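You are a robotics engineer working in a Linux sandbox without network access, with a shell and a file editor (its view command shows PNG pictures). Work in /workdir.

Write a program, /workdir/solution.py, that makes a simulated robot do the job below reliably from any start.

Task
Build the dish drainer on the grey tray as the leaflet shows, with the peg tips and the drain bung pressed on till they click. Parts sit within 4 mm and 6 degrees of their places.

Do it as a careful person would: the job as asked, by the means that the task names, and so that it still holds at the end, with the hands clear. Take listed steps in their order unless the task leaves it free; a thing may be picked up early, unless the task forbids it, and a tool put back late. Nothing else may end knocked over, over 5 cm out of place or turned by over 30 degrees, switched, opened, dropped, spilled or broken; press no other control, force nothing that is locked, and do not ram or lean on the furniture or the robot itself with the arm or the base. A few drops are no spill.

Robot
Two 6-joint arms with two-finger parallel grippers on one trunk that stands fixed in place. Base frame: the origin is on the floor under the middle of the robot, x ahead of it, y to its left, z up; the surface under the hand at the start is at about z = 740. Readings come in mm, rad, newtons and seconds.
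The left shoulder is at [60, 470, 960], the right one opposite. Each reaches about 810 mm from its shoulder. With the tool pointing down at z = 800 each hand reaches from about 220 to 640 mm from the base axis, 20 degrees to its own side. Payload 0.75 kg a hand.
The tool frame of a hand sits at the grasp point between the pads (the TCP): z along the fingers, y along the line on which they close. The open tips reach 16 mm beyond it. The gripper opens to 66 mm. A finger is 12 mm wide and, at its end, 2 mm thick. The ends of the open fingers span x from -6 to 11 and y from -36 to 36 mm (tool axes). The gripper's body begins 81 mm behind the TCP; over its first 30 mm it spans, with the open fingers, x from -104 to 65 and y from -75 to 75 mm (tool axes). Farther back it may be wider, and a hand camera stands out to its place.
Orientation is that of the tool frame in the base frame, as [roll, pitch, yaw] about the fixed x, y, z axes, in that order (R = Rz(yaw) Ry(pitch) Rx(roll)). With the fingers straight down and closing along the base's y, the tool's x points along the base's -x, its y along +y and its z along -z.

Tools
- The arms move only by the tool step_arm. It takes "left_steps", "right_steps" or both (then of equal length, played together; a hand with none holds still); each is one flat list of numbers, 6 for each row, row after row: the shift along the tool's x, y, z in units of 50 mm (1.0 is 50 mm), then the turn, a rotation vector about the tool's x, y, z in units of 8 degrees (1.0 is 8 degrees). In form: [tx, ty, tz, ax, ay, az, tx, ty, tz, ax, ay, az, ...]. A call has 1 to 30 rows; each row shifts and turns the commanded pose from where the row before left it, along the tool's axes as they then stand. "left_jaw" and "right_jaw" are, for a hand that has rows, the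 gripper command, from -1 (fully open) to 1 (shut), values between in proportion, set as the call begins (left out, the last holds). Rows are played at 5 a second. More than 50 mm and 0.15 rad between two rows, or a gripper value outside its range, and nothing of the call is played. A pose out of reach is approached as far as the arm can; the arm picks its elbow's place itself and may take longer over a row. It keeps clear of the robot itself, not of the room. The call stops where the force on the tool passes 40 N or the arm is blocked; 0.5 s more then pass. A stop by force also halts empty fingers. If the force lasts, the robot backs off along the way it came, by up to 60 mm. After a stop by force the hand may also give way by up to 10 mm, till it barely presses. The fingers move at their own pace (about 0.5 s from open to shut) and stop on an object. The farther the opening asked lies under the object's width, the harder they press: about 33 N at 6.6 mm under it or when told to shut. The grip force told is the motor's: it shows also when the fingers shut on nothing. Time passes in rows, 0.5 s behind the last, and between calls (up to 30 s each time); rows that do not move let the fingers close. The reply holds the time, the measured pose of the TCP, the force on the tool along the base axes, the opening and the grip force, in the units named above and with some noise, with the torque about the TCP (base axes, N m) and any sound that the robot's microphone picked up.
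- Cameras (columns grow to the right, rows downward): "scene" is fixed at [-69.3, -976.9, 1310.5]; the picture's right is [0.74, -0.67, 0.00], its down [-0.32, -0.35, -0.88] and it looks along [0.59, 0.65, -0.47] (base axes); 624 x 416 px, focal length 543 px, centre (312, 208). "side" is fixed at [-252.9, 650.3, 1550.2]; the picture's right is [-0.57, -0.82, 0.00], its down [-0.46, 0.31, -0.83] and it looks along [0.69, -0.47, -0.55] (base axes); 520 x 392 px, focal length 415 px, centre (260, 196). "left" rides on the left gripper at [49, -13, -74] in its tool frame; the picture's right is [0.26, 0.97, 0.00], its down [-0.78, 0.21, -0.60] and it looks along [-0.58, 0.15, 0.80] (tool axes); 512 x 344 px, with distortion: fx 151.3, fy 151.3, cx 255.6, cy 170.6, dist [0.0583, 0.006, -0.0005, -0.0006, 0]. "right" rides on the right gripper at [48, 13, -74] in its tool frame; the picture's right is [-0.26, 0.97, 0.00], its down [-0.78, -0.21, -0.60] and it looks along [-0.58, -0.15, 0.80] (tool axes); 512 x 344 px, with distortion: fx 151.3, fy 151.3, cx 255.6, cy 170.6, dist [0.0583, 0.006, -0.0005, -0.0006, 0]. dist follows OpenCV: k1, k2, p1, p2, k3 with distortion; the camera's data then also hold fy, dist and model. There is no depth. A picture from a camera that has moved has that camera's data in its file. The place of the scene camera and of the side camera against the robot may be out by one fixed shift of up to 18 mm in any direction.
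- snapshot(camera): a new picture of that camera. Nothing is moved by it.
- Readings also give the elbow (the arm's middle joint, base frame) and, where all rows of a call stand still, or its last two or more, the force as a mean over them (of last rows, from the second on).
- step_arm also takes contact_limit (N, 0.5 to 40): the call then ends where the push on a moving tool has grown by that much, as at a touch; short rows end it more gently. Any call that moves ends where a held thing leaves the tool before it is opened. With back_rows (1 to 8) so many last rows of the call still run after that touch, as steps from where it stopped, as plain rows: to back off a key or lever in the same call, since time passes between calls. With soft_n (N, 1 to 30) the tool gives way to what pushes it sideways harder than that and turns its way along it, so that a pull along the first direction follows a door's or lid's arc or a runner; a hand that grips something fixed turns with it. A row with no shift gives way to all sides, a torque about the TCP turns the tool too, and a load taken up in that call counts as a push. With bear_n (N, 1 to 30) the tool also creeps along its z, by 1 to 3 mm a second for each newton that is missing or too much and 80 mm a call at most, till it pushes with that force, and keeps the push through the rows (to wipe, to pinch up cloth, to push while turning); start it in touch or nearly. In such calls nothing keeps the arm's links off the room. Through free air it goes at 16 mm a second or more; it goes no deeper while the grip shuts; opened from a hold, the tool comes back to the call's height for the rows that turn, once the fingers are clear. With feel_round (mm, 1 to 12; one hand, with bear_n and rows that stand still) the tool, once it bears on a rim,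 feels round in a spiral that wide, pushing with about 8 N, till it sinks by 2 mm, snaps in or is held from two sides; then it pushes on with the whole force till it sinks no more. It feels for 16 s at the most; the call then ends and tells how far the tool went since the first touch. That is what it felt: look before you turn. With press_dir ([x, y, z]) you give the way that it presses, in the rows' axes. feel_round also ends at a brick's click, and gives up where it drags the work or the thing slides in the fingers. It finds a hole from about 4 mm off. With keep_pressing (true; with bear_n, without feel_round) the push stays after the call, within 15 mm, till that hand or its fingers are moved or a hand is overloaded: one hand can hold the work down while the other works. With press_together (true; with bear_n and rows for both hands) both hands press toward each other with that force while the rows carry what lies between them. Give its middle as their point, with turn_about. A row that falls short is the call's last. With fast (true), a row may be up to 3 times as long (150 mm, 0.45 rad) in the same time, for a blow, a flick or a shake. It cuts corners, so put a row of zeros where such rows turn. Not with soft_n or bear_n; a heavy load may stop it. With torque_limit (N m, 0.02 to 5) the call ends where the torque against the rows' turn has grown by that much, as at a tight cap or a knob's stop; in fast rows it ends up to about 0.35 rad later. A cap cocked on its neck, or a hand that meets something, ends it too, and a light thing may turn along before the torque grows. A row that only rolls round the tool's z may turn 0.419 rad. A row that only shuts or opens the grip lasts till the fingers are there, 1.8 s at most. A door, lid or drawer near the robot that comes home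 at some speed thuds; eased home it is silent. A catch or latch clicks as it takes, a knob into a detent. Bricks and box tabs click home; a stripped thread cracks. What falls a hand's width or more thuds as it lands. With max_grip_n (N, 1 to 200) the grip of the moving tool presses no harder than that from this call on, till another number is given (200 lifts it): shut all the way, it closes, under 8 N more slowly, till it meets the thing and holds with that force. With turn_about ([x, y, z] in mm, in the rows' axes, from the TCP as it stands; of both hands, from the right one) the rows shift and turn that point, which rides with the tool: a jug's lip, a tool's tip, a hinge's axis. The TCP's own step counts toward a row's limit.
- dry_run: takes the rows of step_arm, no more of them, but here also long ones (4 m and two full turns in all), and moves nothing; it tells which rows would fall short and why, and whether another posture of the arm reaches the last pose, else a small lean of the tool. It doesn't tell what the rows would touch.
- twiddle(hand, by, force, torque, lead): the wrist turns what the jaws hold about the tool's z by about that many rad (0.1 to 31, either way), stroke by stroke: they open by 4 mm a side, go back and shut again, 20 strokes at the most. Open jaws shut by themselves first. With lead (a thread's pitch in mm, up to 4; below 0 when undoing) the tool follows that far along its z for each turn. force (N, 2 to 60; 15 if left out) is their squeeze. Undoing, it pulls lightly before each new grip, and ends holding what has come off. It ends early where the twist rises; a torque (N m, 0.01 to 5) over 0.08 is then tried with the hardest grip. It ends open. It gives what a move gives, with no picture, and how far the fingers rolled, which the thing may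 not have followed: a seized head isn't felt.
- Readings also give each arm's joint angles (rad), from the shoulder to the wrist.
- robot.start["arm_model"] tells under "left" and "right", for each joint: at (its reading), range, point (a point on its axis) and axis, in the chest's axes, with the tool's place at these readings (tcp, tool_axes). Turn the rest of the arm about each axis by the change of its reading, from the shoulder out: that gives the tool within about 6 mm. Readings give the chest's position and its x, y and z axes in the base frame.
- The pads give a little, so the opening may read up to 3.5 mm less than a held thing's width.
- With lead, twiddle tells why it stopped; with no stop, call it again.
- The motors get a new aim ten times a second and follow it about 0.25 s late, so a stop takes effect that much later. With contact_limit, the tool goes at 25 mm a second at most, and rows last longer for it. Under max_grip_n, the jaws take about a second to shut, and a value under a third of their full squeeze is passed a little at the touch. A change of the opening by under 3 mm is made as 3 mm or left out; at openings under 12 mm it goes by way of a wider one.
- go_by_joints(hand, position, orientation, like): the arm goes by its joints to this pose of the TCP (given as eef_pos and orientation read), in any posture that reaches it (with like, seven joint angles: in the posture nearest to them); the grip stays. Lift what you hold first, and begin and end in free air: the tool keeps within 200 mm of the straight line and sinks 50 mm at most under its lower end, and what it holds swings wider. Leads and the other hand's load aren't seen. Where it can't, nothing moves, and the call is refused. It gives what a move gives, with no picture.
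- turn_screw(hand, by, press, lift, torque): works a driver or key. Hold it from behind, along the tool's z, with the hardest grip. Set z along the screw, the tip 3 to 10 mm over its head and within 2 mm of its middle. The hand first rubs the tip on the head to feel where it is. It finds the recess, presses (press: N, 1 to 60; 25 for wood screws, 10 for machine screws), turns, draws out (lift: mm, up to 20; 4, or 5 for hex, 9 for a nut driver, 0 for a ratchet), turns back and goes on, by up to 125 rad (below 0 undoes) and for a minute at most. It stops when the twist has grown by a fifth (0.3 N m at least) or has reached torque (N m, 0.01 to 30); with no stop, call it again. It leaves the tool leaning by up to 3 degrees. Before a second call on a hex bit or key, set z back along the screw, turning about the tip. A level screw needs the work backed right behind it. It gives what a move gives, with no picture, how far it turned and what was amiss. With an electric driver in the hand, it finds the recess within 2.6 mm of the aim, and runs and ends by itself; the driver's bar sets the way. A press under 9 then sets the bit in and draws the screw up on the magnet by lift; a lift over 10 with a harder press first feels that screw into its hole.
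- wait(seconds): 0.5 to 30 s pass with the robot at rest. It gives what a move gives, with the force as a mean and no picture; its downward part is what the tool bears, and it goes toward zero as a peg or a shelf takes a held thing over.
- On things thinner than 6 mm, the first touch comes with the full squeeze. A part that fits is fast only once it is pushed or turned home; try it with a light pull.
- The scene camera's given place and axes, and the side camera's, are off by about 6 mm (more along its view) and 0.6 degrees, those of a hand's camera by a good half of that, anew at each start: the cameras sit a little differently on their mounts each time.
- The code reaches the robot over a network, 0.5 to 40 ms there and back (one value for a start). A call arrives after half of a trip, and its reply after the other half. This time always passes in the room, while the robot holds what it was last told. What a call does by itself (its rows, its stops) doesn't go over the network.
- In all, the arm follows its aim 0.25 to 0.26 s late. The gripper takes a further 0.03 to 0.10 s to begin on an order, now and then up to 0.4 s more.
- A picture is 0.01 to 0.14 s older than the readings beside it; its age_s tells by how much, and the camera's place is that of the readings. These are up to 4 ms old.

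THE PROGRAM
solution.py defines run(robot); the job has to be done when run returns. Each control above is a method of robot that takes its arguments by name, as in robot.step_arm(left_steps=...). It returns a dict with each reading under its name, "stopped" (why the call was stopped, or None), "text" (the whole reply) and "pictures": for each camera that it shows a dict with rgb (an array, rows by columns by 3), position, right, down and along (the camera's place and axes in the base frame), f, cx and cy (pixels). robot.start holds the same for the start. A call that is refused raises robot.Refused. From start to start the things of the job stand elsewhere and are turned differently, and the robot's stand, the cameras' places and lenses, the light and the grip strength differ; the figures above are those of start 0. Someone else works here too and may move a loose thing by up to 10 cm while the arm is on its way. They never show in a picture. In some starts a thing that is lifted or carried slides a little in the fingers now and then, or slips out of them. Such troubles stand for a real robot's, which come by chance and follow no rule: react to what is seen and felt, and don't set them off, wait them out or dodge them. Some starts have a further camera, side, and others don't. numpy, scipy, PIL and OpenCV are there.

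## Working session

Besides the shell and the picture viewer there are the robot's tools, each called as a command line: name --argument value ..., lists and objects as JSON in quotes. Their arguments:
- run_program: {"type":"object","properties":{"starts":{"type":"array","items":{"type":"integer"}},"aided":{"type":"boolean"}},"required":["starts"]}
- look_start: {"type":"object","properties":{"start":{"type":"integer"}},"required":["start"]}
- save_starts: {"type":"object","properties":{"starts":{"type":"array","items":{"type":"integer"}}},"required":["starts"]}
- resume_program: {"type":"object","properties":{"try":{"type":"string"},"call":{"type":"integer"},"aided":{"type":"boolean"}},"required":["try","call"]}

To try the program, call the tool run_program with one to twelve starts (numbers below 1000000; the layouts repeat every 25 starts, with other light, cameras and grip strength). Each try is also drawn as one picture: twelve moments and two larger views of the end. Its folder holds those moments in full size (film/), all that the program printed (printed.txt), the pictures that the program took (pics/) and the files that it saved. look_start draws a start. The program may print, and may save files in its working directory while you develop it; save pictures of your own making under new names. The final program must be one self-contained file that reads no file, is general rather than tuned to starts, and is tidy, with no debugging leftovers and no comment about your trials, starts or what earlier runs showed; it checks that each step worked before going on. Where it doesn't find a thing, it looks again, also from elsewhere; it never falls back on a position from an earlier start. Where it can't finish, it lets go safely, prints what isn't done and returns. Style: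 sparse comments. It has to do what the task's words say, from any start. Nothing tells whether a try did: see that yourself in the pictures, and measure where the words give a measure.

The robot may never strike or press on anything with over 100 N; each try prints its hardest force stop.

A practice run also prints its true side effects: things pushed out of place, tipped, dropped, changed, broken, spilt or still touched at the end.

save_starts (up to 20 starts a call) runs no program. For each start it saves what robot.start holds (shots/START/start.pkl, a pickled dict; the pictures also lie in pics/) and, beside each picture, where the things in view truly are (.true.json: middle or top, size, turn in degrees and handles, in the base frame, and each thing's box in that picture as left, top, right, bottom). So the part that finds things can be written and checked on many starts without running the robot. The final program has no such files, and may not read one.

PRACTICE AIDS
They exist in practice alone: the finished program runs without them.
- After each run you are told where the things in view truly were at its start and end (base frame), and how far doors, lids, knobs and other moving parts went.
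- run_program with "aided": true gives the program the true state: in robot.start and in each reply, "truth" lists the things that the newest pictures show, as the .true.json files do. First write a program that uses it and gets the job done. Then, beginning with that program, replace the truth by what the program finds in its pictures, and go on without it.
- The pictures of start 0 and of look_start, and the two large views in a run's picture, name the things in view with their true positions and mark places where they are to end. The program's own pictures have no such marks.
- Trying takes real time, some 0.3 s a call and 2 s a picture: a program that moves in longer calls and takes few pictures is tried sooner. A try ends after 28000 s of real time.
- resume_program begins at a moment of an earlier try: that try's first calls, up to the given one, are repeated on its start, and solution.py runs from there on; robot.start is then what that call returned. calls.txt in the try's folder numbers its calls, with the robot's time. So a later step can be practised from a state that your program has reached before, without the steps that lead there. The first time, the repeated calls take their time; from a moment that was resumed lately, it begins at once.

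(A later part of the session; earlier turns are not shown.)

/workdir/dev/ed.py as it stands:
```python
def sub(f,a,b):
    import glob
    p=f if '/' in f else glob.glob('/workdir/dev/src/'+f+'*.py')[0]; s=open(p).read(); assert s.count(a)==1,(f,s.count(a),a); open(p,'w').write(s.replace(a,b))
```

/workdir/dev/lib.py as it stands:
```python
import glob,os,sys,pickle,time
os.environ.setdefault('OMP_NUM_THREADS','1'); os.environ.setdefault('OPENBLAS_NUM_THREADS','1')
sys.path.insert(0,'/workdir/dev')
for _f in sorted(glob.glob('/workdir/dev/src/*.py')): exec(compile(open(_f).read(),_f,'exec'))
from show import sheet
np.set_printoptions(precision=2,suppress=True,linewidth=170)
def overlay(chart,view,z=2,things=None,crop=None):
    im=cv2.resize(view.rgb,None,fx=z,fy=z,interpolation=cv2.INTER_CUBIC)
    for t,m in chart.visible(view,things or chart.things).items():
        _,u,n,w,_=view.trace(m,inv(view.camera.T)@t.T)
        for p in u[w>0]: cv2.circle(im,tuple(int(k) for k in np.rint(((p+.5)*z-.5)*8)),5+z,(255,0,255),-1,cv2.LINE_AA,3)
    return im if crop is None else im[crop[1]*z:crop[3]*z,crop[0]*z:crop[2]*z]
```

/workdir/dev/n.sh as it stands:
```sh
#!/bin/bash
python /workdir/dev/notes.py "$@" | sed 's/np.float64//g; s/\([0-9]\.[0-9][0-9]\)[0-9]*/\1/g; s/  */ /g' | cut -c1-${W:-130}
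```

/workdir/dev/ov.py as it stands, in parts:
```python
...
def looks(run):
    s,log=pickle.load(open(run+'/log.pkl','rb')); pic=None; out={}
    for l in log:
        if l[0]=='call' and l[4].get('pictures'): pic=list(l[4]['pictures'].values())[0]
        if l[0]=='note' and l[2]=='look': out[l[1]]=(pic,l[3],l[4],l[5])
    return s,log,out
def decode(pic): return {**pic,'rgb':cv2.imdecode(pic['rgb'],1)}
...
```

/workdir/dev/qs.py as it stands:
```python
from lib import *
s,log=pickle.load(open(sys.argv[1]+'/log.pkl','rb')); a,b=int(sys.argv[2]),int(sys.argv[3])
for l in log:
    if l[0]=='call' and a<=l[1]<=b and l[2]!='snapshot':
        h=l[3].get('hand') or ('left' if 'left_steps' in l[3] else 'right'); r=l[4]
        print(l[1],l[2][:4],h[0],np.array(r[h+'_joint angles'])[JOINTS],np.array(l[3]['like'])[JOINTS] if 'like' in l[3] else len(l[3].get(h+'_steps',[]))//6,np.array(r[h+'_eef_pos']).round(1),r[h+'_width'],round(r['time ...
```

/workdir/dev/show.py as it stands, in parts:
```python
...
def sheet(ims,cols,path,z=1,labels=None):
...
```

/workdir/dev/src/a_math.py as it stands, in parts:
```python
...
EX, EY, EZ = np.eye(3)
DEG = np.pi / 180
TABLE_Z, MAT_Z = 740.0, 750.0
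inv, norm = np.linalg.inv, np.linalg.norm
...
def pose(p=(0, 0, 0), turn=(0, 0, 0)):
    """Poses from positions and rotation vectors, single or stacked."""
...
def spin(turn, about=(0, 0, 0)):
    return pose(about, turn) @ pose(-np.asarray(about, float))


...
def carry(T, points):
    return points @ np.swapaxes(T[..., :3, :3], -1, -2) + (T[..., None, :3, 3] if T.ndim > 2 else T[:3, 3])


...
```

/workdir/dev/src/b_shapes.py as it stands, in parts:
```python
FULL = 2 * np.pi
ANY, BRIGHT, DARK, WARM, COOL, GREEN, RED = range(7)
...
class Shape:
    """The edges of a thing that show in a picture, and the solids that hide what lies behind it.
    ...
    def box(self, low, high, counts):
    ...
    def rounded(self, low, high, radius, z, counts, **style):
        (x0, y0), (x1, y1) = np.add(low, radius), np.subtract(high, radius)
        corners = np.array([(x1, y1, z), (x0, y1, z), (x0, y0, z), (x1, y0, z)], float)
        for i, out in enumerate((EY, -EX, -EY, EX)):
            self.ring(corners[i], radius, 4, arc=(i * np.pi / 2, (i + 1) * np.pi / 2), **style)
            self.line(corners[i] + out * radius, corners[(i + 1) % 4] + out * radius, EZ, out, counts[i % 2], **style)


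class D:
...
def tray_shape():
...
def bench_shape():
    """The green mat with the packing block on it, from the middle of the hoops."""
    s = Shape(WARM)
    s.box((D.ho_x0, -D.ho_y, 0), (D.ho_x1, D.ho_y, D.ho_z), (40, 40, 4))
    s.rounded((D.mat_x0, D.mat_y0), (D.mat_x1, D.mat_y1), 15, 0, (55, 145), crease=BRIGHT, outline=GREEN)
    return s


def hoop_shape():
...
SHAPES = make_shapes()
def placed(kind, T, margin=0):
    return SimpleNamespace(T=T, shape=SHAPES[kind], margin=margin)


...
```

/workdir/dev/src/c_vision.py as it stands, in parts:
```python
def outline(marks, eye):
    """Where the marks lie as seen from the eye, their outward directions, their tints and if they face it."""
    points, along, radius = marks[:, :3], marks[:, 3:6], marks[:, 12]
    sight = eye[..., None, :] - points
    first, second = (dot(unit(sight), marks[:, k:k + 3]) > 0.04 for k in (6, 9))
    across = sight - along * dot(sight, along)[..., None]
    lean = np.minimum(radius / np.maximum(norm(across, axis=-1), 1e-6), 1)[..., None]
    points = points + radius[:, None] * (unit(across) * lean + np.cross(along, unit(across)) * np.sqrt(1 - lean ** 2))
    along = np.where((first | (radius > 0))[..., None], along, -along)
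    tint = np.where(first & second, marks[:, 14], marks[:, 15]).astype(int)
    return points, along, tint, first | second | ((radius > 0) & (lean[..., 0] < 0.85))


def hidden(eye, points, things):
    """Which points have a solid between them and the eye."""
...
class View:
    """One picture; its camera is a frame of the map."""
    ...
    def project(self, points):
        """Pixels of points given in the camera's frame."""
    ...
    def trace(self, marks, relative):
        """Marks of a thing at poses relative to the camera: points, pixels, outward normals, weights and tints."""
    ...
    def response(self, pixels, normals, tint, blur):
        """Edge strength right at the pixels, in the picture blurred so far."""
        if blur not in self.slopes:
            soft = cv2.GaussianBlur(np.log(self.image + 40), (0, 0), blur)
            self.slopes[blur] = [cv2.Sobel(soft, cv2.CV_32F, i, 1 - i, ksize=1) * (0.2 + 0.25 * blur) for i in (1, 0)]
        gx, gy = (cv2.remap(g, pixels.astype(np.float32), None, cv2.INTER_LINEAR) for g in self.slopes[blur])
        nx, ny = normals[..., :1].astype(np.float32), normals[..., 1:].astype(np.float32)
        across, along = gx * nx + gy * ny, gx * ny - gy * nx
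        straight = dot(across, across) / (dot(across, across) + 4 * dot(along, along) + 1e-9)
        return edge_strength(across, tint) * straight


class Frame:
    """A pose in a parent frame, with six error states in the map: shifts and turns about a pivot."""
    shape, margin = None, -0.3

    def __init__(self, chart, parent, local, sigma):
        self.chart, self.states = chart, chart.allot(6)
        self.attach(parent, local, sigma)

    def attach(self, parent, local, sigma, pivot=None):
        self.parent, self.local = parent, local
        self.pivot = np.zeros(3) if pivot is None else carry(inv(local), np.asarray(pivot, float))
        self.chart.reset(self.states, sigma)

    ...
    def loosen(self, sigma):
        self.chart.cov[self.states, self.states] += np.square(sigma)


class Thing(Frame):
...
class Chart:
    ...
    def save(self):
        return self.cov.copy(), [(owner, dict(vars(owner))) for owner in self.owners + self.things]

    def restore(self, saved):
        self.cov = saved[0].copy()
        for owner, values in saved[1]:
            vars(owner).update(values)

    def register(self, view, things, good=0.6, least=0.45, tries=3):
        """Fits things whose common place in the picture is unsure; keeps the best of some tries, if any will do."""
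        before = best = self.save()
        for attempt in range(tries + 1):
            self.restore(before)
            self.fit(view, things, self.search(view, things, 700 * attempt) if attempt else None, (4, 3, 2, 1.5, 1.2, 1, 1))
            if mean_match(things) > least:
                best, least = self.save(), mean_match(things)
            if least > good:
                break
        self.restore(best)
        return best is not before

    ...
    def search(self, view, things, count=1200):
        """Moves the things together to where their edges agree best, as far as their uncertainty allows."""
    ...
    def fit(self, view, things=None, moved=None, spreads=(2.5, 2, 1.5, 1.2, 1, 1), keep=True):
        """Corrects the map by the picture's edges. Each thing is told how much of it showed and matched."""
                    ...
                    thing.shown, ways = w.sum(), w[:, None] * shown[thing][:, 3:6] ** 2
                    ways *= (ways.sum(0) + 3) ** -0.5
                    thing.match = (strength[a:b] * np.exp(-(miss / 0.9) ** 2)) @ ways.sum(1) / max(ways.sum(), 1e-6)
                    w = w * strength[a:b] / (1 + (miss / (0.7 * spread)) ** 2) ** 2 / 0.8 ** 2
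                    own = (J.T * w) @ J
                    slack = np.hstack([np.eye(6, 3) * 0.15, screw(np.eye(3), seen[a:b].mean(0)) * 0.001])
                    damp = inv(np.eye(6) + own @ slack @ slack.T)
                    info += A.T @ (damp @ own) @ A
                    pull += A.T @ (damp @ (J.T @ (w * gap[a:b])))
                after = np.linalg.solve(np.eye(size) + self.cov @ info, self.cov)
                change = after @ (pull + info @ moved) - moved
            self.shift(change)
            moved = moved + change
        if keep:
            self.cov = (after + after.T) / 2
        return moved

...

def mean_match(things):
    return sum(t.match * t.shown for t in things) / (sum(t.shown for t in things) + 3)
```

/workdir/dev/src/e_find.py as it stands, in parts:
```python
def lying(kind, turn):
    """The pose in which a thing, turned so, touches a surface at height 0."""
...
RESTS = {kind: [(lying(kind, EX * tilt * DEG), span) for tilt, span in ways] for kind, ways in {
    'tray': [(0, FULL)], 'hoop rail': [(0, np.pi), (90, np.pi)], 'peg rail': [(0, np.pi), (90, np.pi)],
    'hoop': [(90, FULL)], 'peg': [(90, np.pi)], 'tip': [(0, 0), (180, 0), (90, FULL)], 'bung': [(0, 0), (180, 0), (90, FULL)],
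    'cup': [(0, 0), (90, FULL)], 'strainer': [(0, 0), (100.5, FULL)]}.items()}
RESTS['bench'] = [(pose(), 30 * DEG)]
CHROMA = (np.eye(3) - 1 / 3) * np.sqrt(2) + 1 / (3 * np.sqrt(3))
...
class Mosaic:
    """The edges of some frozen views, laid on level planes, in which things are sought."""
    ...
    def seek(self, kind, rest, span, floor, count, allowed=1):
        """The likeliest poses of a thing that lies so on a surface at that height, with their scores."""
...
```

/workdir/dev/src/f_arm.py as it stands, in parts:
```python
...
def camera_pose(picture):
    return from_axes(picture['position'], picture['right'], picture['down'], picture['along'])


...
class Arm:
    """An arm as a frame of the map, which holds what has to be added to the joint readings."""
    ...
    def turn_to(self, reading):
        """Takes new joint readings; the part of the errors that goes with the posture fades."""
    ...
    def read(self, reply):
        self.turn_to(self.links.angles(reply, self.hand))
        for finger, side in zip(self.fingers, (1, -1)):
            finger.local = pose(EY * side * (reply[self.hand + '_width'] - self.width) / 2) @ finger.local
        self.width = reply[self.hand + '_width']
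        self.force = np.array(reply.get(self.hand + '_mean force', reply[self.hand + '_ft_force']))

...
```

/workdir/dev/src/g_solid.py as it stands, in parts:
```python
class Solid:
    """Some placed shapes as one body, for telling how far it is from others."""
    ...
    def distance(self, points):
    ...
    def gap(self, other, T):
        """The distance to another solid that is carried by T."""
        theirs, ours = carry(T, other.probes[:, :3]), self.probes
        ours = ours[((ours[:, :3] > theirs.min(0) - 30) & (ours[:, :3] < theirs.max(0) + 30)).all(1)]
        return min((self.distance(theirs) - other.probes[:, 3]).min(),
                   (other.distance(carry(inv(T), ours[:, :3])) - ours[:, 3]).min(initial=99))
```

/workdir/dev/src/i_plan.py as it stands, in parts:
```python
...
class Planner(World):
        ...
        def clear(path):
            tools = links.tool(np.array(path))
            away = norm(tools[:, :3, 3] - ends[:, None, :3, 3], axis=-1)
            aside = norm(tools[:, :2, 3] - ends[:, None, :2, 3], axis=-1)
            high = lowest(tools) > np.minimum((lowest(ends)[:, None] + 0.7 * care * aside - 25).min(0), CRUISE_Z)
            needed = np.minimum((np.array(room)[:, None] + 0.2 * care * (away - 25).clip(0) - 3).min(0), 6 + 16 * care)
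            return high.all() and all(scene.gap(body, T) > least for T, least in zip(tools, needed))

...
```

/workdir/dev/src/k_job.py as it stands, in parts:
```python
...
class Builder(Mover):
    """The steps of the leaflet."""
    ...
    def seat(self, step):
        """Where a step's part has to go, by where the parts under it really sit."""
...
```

View /workdir/dev/v/a.png

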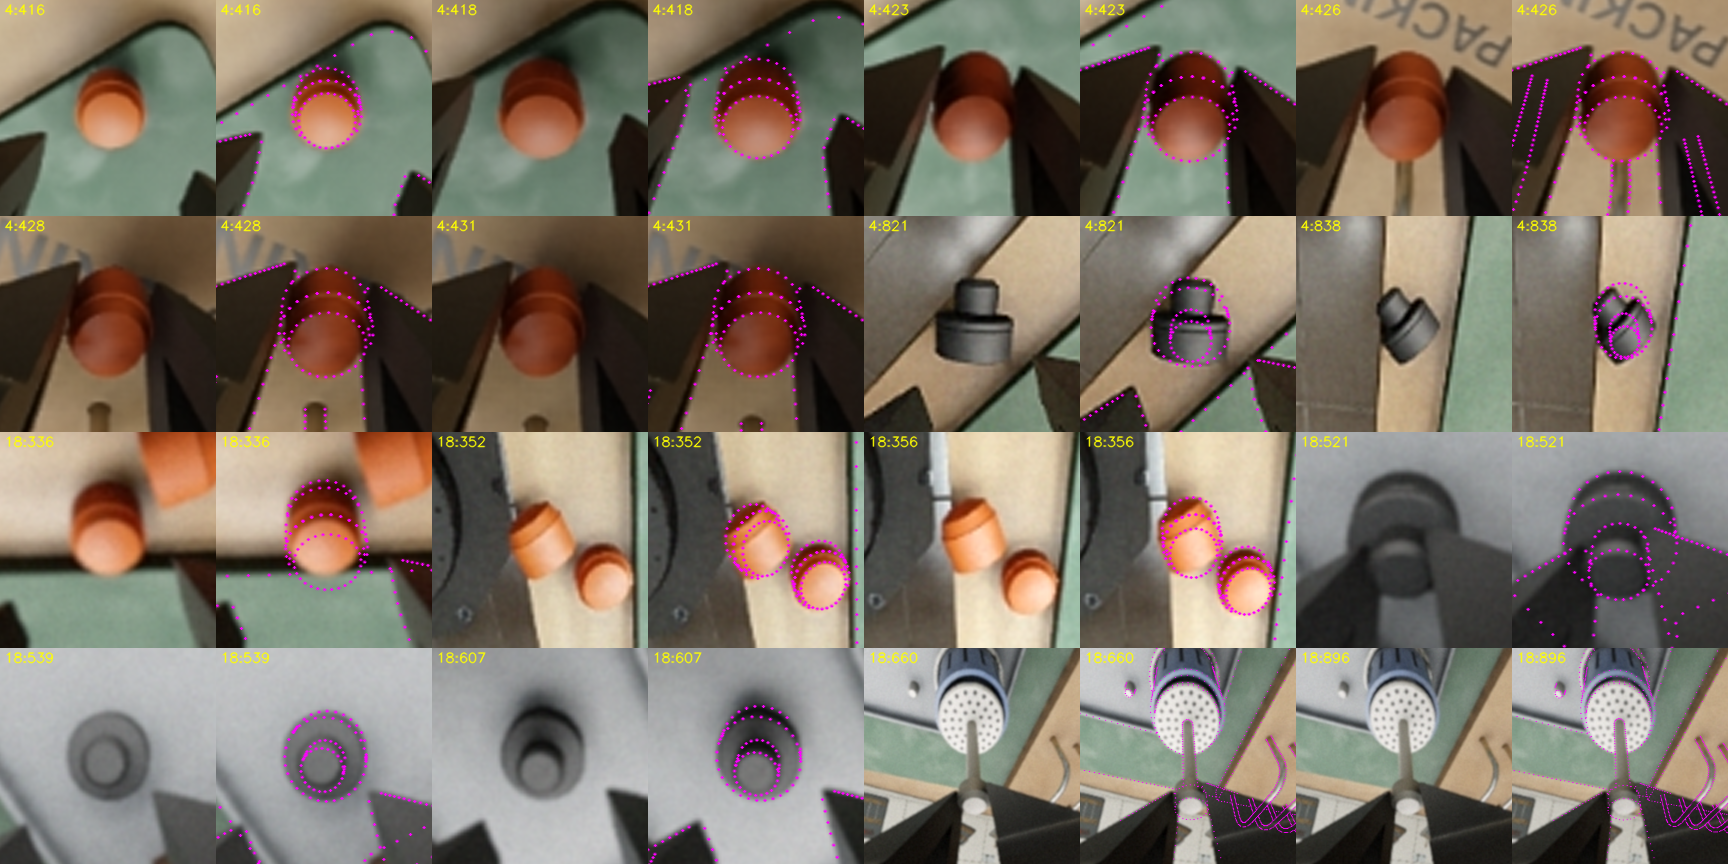

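```bash
cd /workdir
python - <<'E'
import sys; sys.path.insert(0,'/workdir/dev')
from ed import sub
# mat and holder
sub('b_','''def bench_shape():
    """The green mat with the packing block on it, from the middle of the hoops."""
    s = Shape(WARM)
    s.box((D.ho_x0, -D.ho_y, 0), (D.ho_x1, D.ho_y, D.ho_z), (40, 40, 4))
    s.rounded((D.mat_x0, D.mat_y0), (D.mat_x1, D.mat_y1), 15, 0, (55, 145), crease=BRIGHT, outline=GREEN)
    return s
''','''def bench_shape(mat, holder):
    """The green mat, the packing block on it, or both; from the middle of the hoops."""
    s = Shape(WARM)
    if mat:
        s.rounded((D.mat_x0, D.mat_y0), (D.mat_x1, D.mat_y1), 15, 0, (55, 145), crease=BRIGHT, outline=GREEN)
    if holder:
        s.box((D.ho_x0, -D.ho_y, 0), (D.ho_x1, D.ho_y, D.ho_z), (40, 40, 4))
    return s
''')
sub('b_',"""        'bench': bench_shape(), 'tray': tray_shape(), 'hoop': hoop_shape(), 'cup': cup, 'tip': tip, 'bung': bung,""",
"""        'bench': bench_shape(True, True), 'mat': bench_shape(True, False), 'holder': bench_shape(False, True),
        'tray': tray_shape(), 'hoop': hoop_shape(), 'cup': cup, 'tip': tip, 'bung': bung,""")
# edge bias in the fit
sub('c_','''                    own = (J.T * w) @ J
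''','''                    J = J - np.outer(np.ones(len(w)), w @ J) * swell(w.sum())
                    own = (J.T * w) @ J
''')
E
python - <<'E'
import sys; sys.path.insert(0,'/workdir/dev')
from ed import sub
sub('c_','''                    J = J - np.outer(np.ones(len(w)), w @ J) * swell(w.sum())
                    own = (J.T * w) @ J
''','''                    weighted = (J - w @ J / (w.sum() + SWELL ** -2)).T * w
                    own = weighted @ J
''')
sub('c_',"pull += A.T @ (damp @ (J.T @ (w * gap[a:b])))","pull += A.T @ (damp @ weighted @ gap[a:b])")
sub('c_','def outline(marks, eye):','''SWELL = 0.3  # pixels by which blur and light can make a thing look stouter or slimmer
USUAL = {'mat': 0.78, 'holder': 0.72, 'tray': 0.66, 'hoop rail': 0.78, 'peg rail': 0.78, 'hoop': 0.54, 'peg': 0.58,
         'tip': 0.72, 'bung': 0.6, 'cup': 0.7, 'strainer': 0.6, 'finger+': 0.8, 'finger-': 0.8}


def outline(marks, eye):''')
sub('c_','''def mean_match(things):
    return sum(t.match * t.shown for t in things) / (sum(t.shown for t in things) + 3)''','''def quality(things):
    """How well the things matched, where 1 is usual."""
    return sum(t.match * t.shown / USUAL[t.kind] for t in things) / (sum(t.shown for t in things) + 3)''')
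sub('c_',"def register(self, view, things, good=0.6, least=0.45, tries=3):","def register(self, view, things, good=0.85, least=0.62, tries=3):")
sub('c_','''            if mean_match(things) > least:
                best, least = self.save(), mean_match(things)
''','''            if quality(things) > least:
                best, least = self.save(), quality(things) + 0.02
''')
sub('c_','''class Frame:''','''    def votes(self, kind, T, shifts, blur):
        """The summed edge strength of a thing at pose T, for each shift, and how much of it showed."""
        back, shape = inv(self.camera.T), SHAPES[kind]
        seen, pixels, normals, weight, tint = self.trace(shape.marks[::2], back @ T)
        shown = (weight > 0) & ~hidden(0 * EZ, seen, [placed(kind, back @ T, -0.3)])
        shown[shown] = self.clear[tuple(pixels[shown].astype(int).T[::-1])]
        if not shown.any():
            return np.zeros(len(shifts)), 0
        centre = carry(T, shape.middle)
        moves = self.project(carry(back, centre + shifts)) - self.project(carry(back, centre))
        return self.response(pixels[shown] + moves[:, None], normals[shown], tint[shown], blur) @ weight[shown], weight[shown].sum()


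class Frame:''')
s=open('/workdir/dev/src/c_vision.py').read().replace('* straight\n\n\n    def votes','* straight\n\n    def votes'); open('/workdir/dev/src/c_vision.py','w').write(s)
sub('e_',"RESTS['bench'] = [(pose(), 30 * DEG)]","""RESTS.update(bench=[(pose(), 30 * DEG)], holder=[(lying('holder', 0 * EX), 90 * DEG)])
ROUND = ('tip', 'bung', 'cup', 'strainer')
LEANS = {kind: [(pose(turn=EZ * yaw) @ lying(kind, EX * tilt * DEG), 0.05 * (tilt % 90 > 0))
                for tilt in range(0, 181, 15) for yaw in np.linspace(0, FULL, int(23 * np.sin(tilt * DEG)) + 1, endpoint=False)]
         for kind in ROUND}""")
E
cat > dev/src/h_world.py <<'E'
DOWN = pose(turn=EY * np.pi)
HOOP_SLOTS = [pose((0, y, 4)) for y in range(-85, 86, 34)]
PEG_SLOTS = [pose((-126, y, 4)) for y in (-65, 0, 65)]
LOOSE = {'cup': 1, 'strainer': 1, 'peg rail': 1, 'hoop rail': 2, 'tip': 3, 'bung': 1}
SEARCH_LOW, SEARCH_HIGH = np.array([-360, -860]), np.array([190, 230])


def hand_pose(place, yaw=0, lean=0, toward=0):
    """The tool pointing down, turned by yaw and then leaning its tip toward a bearing; in degrees."""
    axis = np.array([np.sin(toward * DEG), -np.cos(toward * DEG), 0])
    return pose(place, axis * lean * DEG) @ pose(turn=EZ * yaw * DEG) @ DOWN


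def middle(thing):
    return carry(thing.T, thing.shape.middle)


def spine(kind):
    """Points well inside a thing."""
    return SHAPES[kind].middle + np.linspace(-70, 70, 5)[:, None] * EX * ('rail' in kind) + EZ * 43 * (kind == 'hoop')


def inside(T, points, low, high):
    """How far inside a rectangle of a level frame the points lie."""
    local = (points[..., :2] - T[:2, 3]) @ T[:2, :2]
    return np.minimum(local - low, high - local).min(-1)


class World(Chart):
    """The map of the robot, the bench and the parts."""

    def __init__(self, robot):
        super().__init__()
        self.robot, self.arms, self.handled, self.clicks = robot, [], set(), 0
        self.left, self.right = self.arms = [Arm(self, hand) for hand in ('left', 'right')]
        self.mat = self.holder = self.tray = None

    def picture(self, camera):
        return self.robot.snapshot(camera=camera)['pictures'][camera]

    def call(self, tool, **arguments):
        reply = getattr(self.robot, tool)(**arguments)
        self.clicks += 'snap' in reply['text']
        for arm in self.arms:
            arm.read(reply)
        return reply

    def other(self, arm):
        return self.left if arm is self.right else self.right

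    def parts(self, kind):
        return [thing for thing in self.things if thing.kind == kind]

    def family(self, things):
        """The things and all that rests on them."""
        carried = [t for t in self.things if t.parent in things and t not in things and not t.lost]
        return self.family(list(things) + carried) if carried else list(things)

    def known(self, without=()):
        """The loose things whose places are known."""
        found = self.family([self.mat] + [arm.held for arm in self.arms if arm.held])
        return [t for t in found[1:] if t not in without]

    def on_mat(self, points):
        return inside(self.mat.T, points, (D.mat_x0, D.mat_y0), (D.mat_x1, D.mat_y1))

    def find_bench(self):
        picture = self.picture('scene')
        view = View(picture, SimpleNamespace(T=camera_pose(picture))).frozen()
        T = Mosaic([view], (100, -950), (850, 550), 5).seek('bench', *RESTS['bench'][0], MAT_Z, 1)[0][1]
        self.mat = Thing(self, 'mat', None, T, [15, 15, 1, 0.0005, 0.0005, 0.015])
        self.holder = Thing(self, 'holder', self.mat, pose(), [0.7, 0.7, 0.1, 0.0005, 0.0005, 0.003])
        for kind, slots in (('hoop', HOOP_SLOTS), ('peg', PEG_SLOTS)):
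            for T in slots:
                Thing(self, kind, self.holder, T, [0.5, 0.5, 0.2, 0.01, 0.01, 0.005])

    def calibrate(self, arm, views, things):
        """Learns an arm's errors from pictures it has taken, and returns those that agree with the map, frozen."""
        now, agreed = arm.reading, []
        for view in views:
            arm.turn_to(view.reading)
            if self.register(view, things):
                agreed.append(view)
        frozen = []
        for view in agreed:
            arm.turn_to(view.reading)
            self.fit(view, things, spreads=(1.5, 1, 1), keep=False)
            frozen.append(view.frozen())
        arm.turn_to(now)
        return frozen

    def find_mount(self, arm, views):
        """Places the hand camera by the fingers, which stay sharp in the mean of its pictures."""
        view = copy.copy(views[0])
        view.image, view.slopes = np.mean([v.image for v in views], 0), {}
        return self.register(view, arm.fingers, good=1, least=0.55, tries=4)

    def best_views(self, thing, views, T, count):
        """The views that show most of a thing at that pose."""
        shown = []
        for view in views:
            _, pixels, _, weight, _ = view.trace(thing.shape.marks[::2], inv(view.camera.T) @ T)
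            shown.append(weight[weight > 0] @ view.clear[tuple(pixels[weight > 0].astype(int).T[::-1])])
        return [views[i] for i in np.argsort(shown)[::-1][:count] if shown[i] > 2]

    def judge(self, thing, views, T, tilt=0, parent=None):
        """Fits a thing near a guessed pose, and tells how well it matches."""
        sigma = [2.5, 2.5, 0.3, 0.001, 0.001, 0.03] + np.array([7, 7, 22, 1, 1, 0.3]) * tilt
        back = inv((parent or self.mat).T)
        thing.attach(parent or self.mat, back @ T, sigma, carry(back @ T, thing.shape.middle))
        results = []
        for view in self.best_views(thing, views, T, 4):
            moved = self.search(view, [thing], 700) if tilt and not results else None
            self.fit(view, [thing], moved, (3, 2, 1.5, 1))
            results.append(copy.copy(thing))
        return quality(results)

    def guesses(self, kind, mosaic, others):
        """Poses in which the mosaic may show a thing of that kind, the likeliest first, with a doubt for each."""
        if kind not in mosaic.guesses:
            mosaic.guesses[kind] = [
                [(score, 0.08 * (number > 0) + 0.04 * (height > 0), self.top_outward(kind, T))
                 for score, T in mosaic.seek(kind, rest, span, self.mat.T[2, 3] + height, 10, allowed) if score > 0]
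                for number, (rest, span) in enumerate(RESTS[kind]) for height, allowed in self.floors(kind, mosaic.grid)]
        ranked = []
        for peaks in mosaic.guesses[kind]:
            free = [peak for peak in peaks if others.distance(carry(peak[2], spine(kind))).min() > 2]
            ranked += [(0.03 * rank + doubt * (1 + ('rail' in kind)) - score, doubt, T) for rank, (score, doubt, T) in enumerate(free)]
        return [entry[1:] for entry in sorted(ranked, key=lambda entry: entry[0])]

    def floors(self, kind, grid):
        """The heights at which things can lie, and where."""
        floors = [(0, self.on_mat(grid) > -15), (TABLE_Z - MAT_Z, (self.on_mat(grid) < 25) & (kind not in ('tray', 'holder')))]
        if kind in self.handled:
            on_tray = inside(self.tray.T, grid, (-160, -110), (160, 110)) > 0
            floors += [(5, on_tray), (22, inside(self.holder.T, grid, (D.ho_x0, -D.ho_y), (D.ho_x1, D.ho_y)) > 0), (27, on_tray)]
        return [(height, allowed) for height, allowed in floors if allowed.any()]

    def top_outward(self, kind, T):
        """A rail on its side is taken to have rolled off the mat."""
        flipped = 'rail' in kind and np.diff(self.on_mat(carry(T, np.outer([-20, 40], EZ))))[0] > 1
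        return T @ spin(EX * np.pi, SHAPES[kind].middle) if flipped and T[2, 2] < 0.5 else T

    def postures(self, thing, views, T):
        """Out of all the ways a round thing can lean, the likeliest at the place of pose T, with a doubt for each."""
        point, views = carry(T, thing.shape.middle), self.best_views(thing, views, T, 3)
        shifts = np.mgrid[-4:5, -4:5, :1].reshape(3, -1).T * (1.2 + thing.shape.size / 30)
        found = []
        for (height, _), (rest, doubt) in itertools.product(self.floors(thing.kind, point[None]), LEANS[thing.kind]) if views else ():
            T = pose((*point[:2], self.mat.T[2, 3] + height)) @ rest
            votes, shown = map(sum, zip(*(view.votes(thing.kind, T, shifts, 1.6) for view in views)))
            found.append((votes.max() / (shown + 3) - doubt / 2, doubt, pose(shifts[votes.argmax()]) @ T))
        chosen = []
        for _, doubt, T in sorted(found, key=lambda entry: -entry[0]):
            if len(chosen) < 7 and all(T[:3, 2] @ other[:3, 2] < 0.95 or norm(T[:3, 3] - other[:3, 3]) > 7 for _, other in chosen):
                chosen.append((doubt, T))
        return chosen

    def find(self, thing, mosaic):
        """Seeks a lost thing in all the ways it can lie, and leaves it where it matches best; returns how well."""
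        others, results = Solid(self.known(self.family([thing]))), []

        def weigh(doubt, T, tilt=0, parent=None):
            score = self.judge(thing, mosaic.views, T, tilt, parent) - doubt
            free = parent or others.distance(carry(thing.T, spine(thing.kind))).min() > 0
            results.append((score * bool(free), thing.T, self.save()))

        def best():
            return max(results, key=lambda result: result[0])

        weigh(0, thing.T, 0.01, None if thing.parent is self.mat else thing.parent)
        for i, guess in enumerate(self.guesses(thing.kind, mosaic, others)[:10]):
            if i < 3 or best()[0] < 0.9:
                weigh(*guess)
        tried = []
        for _, T, _ in sorted(results, key=lambda result: -result[0]) if thing.kind not in ('tray', 'holder') else ():
            point = carry(T, thing.shape.middle)
            if best()[0] < 0.95 and len(tried) < 3 and all(norm(point - other) > 15 for other in tried):
                tried.append(point)
                for doubt, leaning in self.postures(thing, mosaic.views, T) if thing.kind in ROUND else [(0.1, T)]:
                    weigh(doubt, leaning, 0.08 if thing.kind in ROUND else 0.2)
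        self.restore(best()[2])
        thing.loosen([1, 1, 0, 0, 0, 0.01])
        return best()[0]
E
cat > dev/redo.py <<'E'
"""world_at(run,n): the map as logged at the last look before call n (poses only); views_at: frozen views."""
from ov import *
CACHE={}
def load(run):
    if run not in CACHE: CACHE.clear(); CACHE[run]=looks(run)
    return CACHE[run]
def world_at(run,n):
    s,log,L=load(run)
    class R:
        start=s
        def snapshot(self,camera): return s
    w=Builder(R()); st=L[max(k for k in L if k<=n)][2]
    for a in w.arms:
        d=st['arms'][a.hand]; a.errors=np.r_[d['bias'],np.zeros(6)]
        a.read([l[4] for l in log if l[0]=='call' and l[1]<=n and 'left_width' in l[4]][-1]); a.camera.local=inv(d['T'])@d['camera']
    for (k,T,m,sh),lost in list(zip(st['things'],st['lost']))[4:]:
        if k in('bench','mat'): t=w.mat=Thing(w,'mat',None,T,[0]*6)
        else: t=Thing(w,k,w.mat,inv(w.mat.T)@T,[1,1,1,.01,.01,.01]); t.lost=lost
    if not w.parts('holder'): Thing(w,'holder',w.mat,pose(),[0]*6)
    w.holder,w.tray=w.parts('holder')[0],w.parts('tray')[0]
    for a in w.arms:
        d=st['arms'][a.hand]
        if d['held'] is not None: t=a.held=w.things[d['held']]; t.attach(a,inv(d['T'])@t.T,[1,1,1,.01,.01,.01])
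    w.missing=set(); w.log=log
    return w
def views_at(run,ns):
    L=load(run)[2]; out=[]
    for n in ns:
        pic,hand,st,_=L[n]; v=View(decode(pic),SimpleNamespace(T=st['arms'][hand]['camera'])); i=0 if hand=='left' else 2
        v.fingers=[SimpleNamespace(kind=k,T=T,margin=1.5) for k,T,_,_ in st['things'][i:i+2]]; out.append(v.frozen())
    return out
def crop(w,v,t,r=40,size=200,dots=True):
    u=np.clip(v.project(carry(inv(v.camera.T),middle(t))).astype(int),r,v.size-r-1)
    return cv2.resize(overlay(w,v,3,[t] if dots else [w.mat],(u[0]-r,u[1]-r,u[0]+r,u[1]+r)),(size,size),interpolation=cv2.INTER_AREA)
E
cat > dev/r2.py <<'E'
from redo import *
CASES=[(4,'bung',0,(836,838)),(4,'bung',0,(830,832,834)),(8,'bung',0,(456,458)),(8,'bung',0,(508,510)),(8,'bung',0,(502,504,506)),(18,'tip',2,(350,352)),(18,'tip',2,(344,346,348)),(18,'bung',0,(560,562,564)),(17,'bung',0,(41,43)),(12,'bung',0,(41,43)),(1,'bung',0,(45,47))]
ims=[]
for st,kind,i,ns in CASES:
    run=f'runs/010_start{st}'; L=load(run)[2]; ns=[max(k for k in L if k<=n) for n in ns]; w=world_at(run,ns[-1]); V=views_at(run,ns); t=w.parts(kind)[i]; t.lost=True
    if ns[0]>480: w.handled.add(kind)
    p=middle(t); t0=time.time(); J=[]; j=w.judge
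    def judge(th,v,T,tilt=0,parent=None):
        q=j(th,v,T,tilt,parent); J.append((round(q,2),round(np.degrees(np.arccos(th.T[2,2].clip(-1,1)))),tilt>0.05)); return q
    w.judge=judge
    q=w.find(t,Mosaic(V,p-45,p+45)); print(st,kind,ns,round(q,2),t.T[:3,3].round(),t.T[:3,2],f'{time.time()-t0:.1f}s',' '.join(f'{a}@{b}'+'*'*c for a,b,c in sorted(J)[::-1][:7]))
    ims+=[crop(w,v,t) for v in V[:2]]
sheet(ims,8,'dev/v/a.png')
E
python dev/r2.py
```

```text
Traceback (most recent call last):
  File "/workdir/dev/r2.py", line 5, in <module>
    run=f'runs/010_start{st}'; L=load(run)[2]; ns=[max(k for k in L if k<=n) for n in ns]; w=world_at(run,ns[-1]); V=views_at(run,ns); t=w.parts(kind)[i]; t.lost=True
                                                                                                                     ~~~~~~~~^^^^^^^^
  File "/workdir/dev/redo.py", line 30, in views_at
    v.fingers=[SimpleNamespace(kind=k,T=T,margin=1.5) for k,T,_,_ in st['things'][i:i+2]]; out.append(v.frozen())
                                                                                                      ~~~~~~~~^^
  File "/workdir/dev/src/c_vision.py", line 80, in frozen
    for corners in finger.shape.corners:
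                   ^^^^^^^^^^^^
AttributeError: 'types.SimpleNamespace' object has no attribute 'shape'
```

View /workdir/dev/v/a.png

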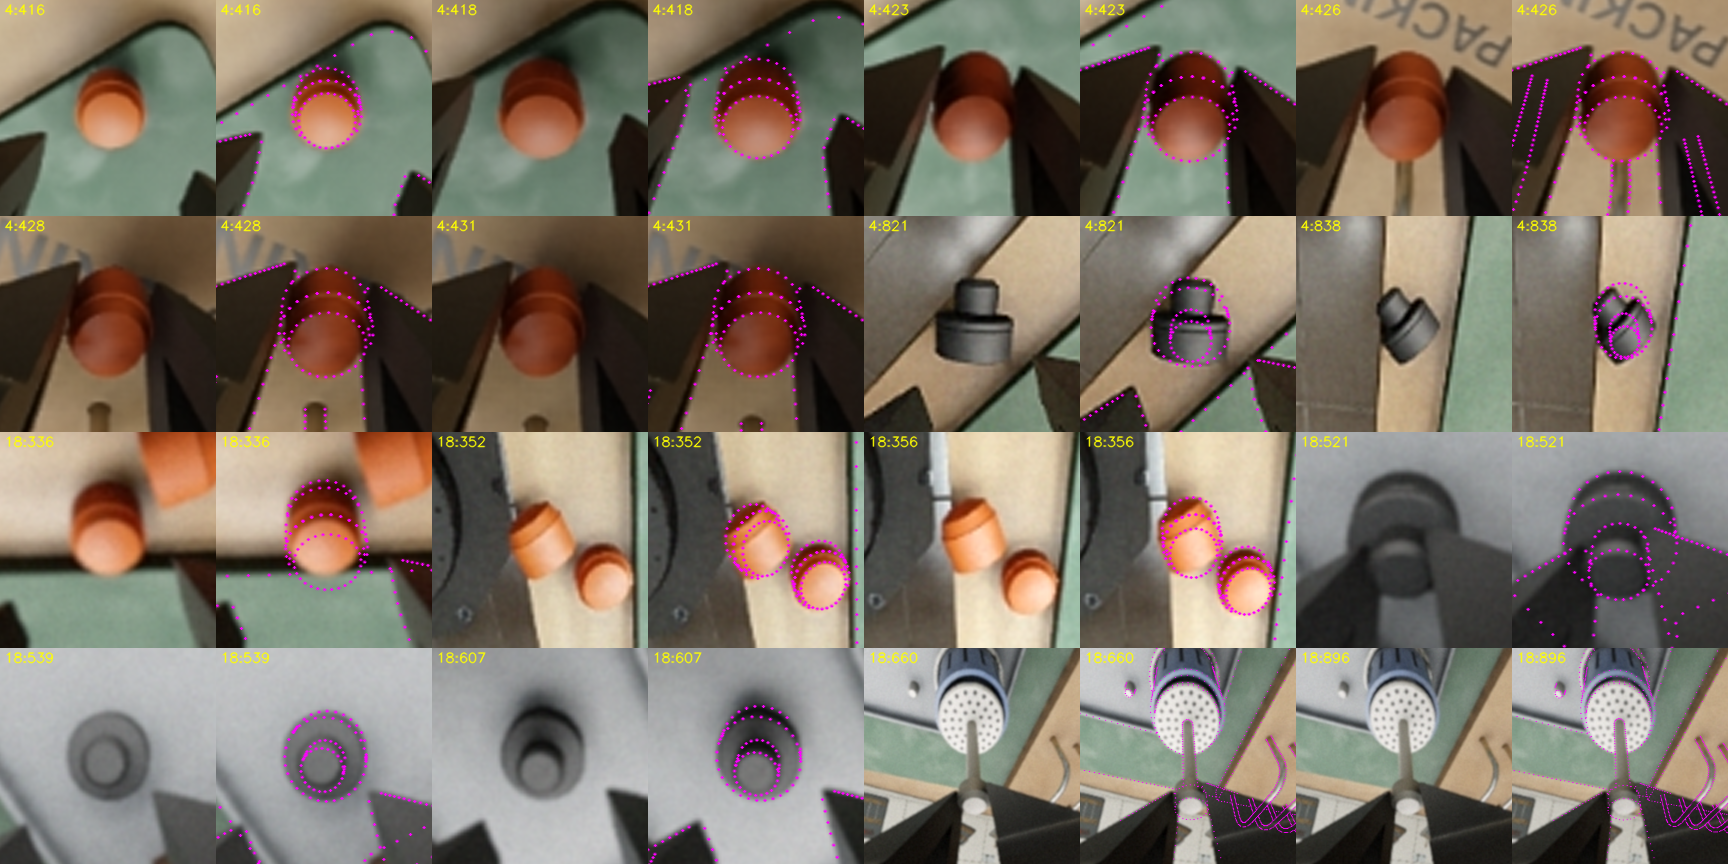

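```bash
cd /workdir; ls dev dev/src dev/exp; wc -l dev/src/*
```

```text
dev:
ba.py
ba2.py
ba3.py
build.py
c1.py
core0.py
ed.py
exp
f1.py
f2.py
f3.py
f4.py
f5.py
f6.py
fitted.pkl
k1.py
k2.py
k3.py
k4.py
k5.py
k6.py
kin0.py
lib.py
n.sh
notes.py
ov.py
p1.py
qs.py
r1.py
r2.py
redo.py
replay.py
show.py
src
t1.py
t2.py
t3.py
v
views.pkl
views2.pkl
z1.py
z2.py
z3.py
z4.py
z5.py
z6.py
z7.py

dev/exp:
e1.py
e2.py
e3.py
e4.py
id1.py
log.py
survey1.py

dev/src:
a_math.py
b_shapes.py
c_vision.py
d_links.py
e_find.py
f_arm.py
g_solid.py
h_world.py
i_plan.py
j_moves.py
k_job.py
   72 dev/src/a_math.py
  227 dev/src/b_shapes.py
  352 dev/src/c_vision.py
   79 dev/src/d_links.py
   95 dev/src/e_find.py
  168 dev/src/f_arm.py
   31 dev/src/g_solid.py
  184 dev/src/h_world.py
  217 dev/src/i_plan.py
  214 dev/src/j_moves.py
  241 dev/src/k_job.py
 1880 total
```

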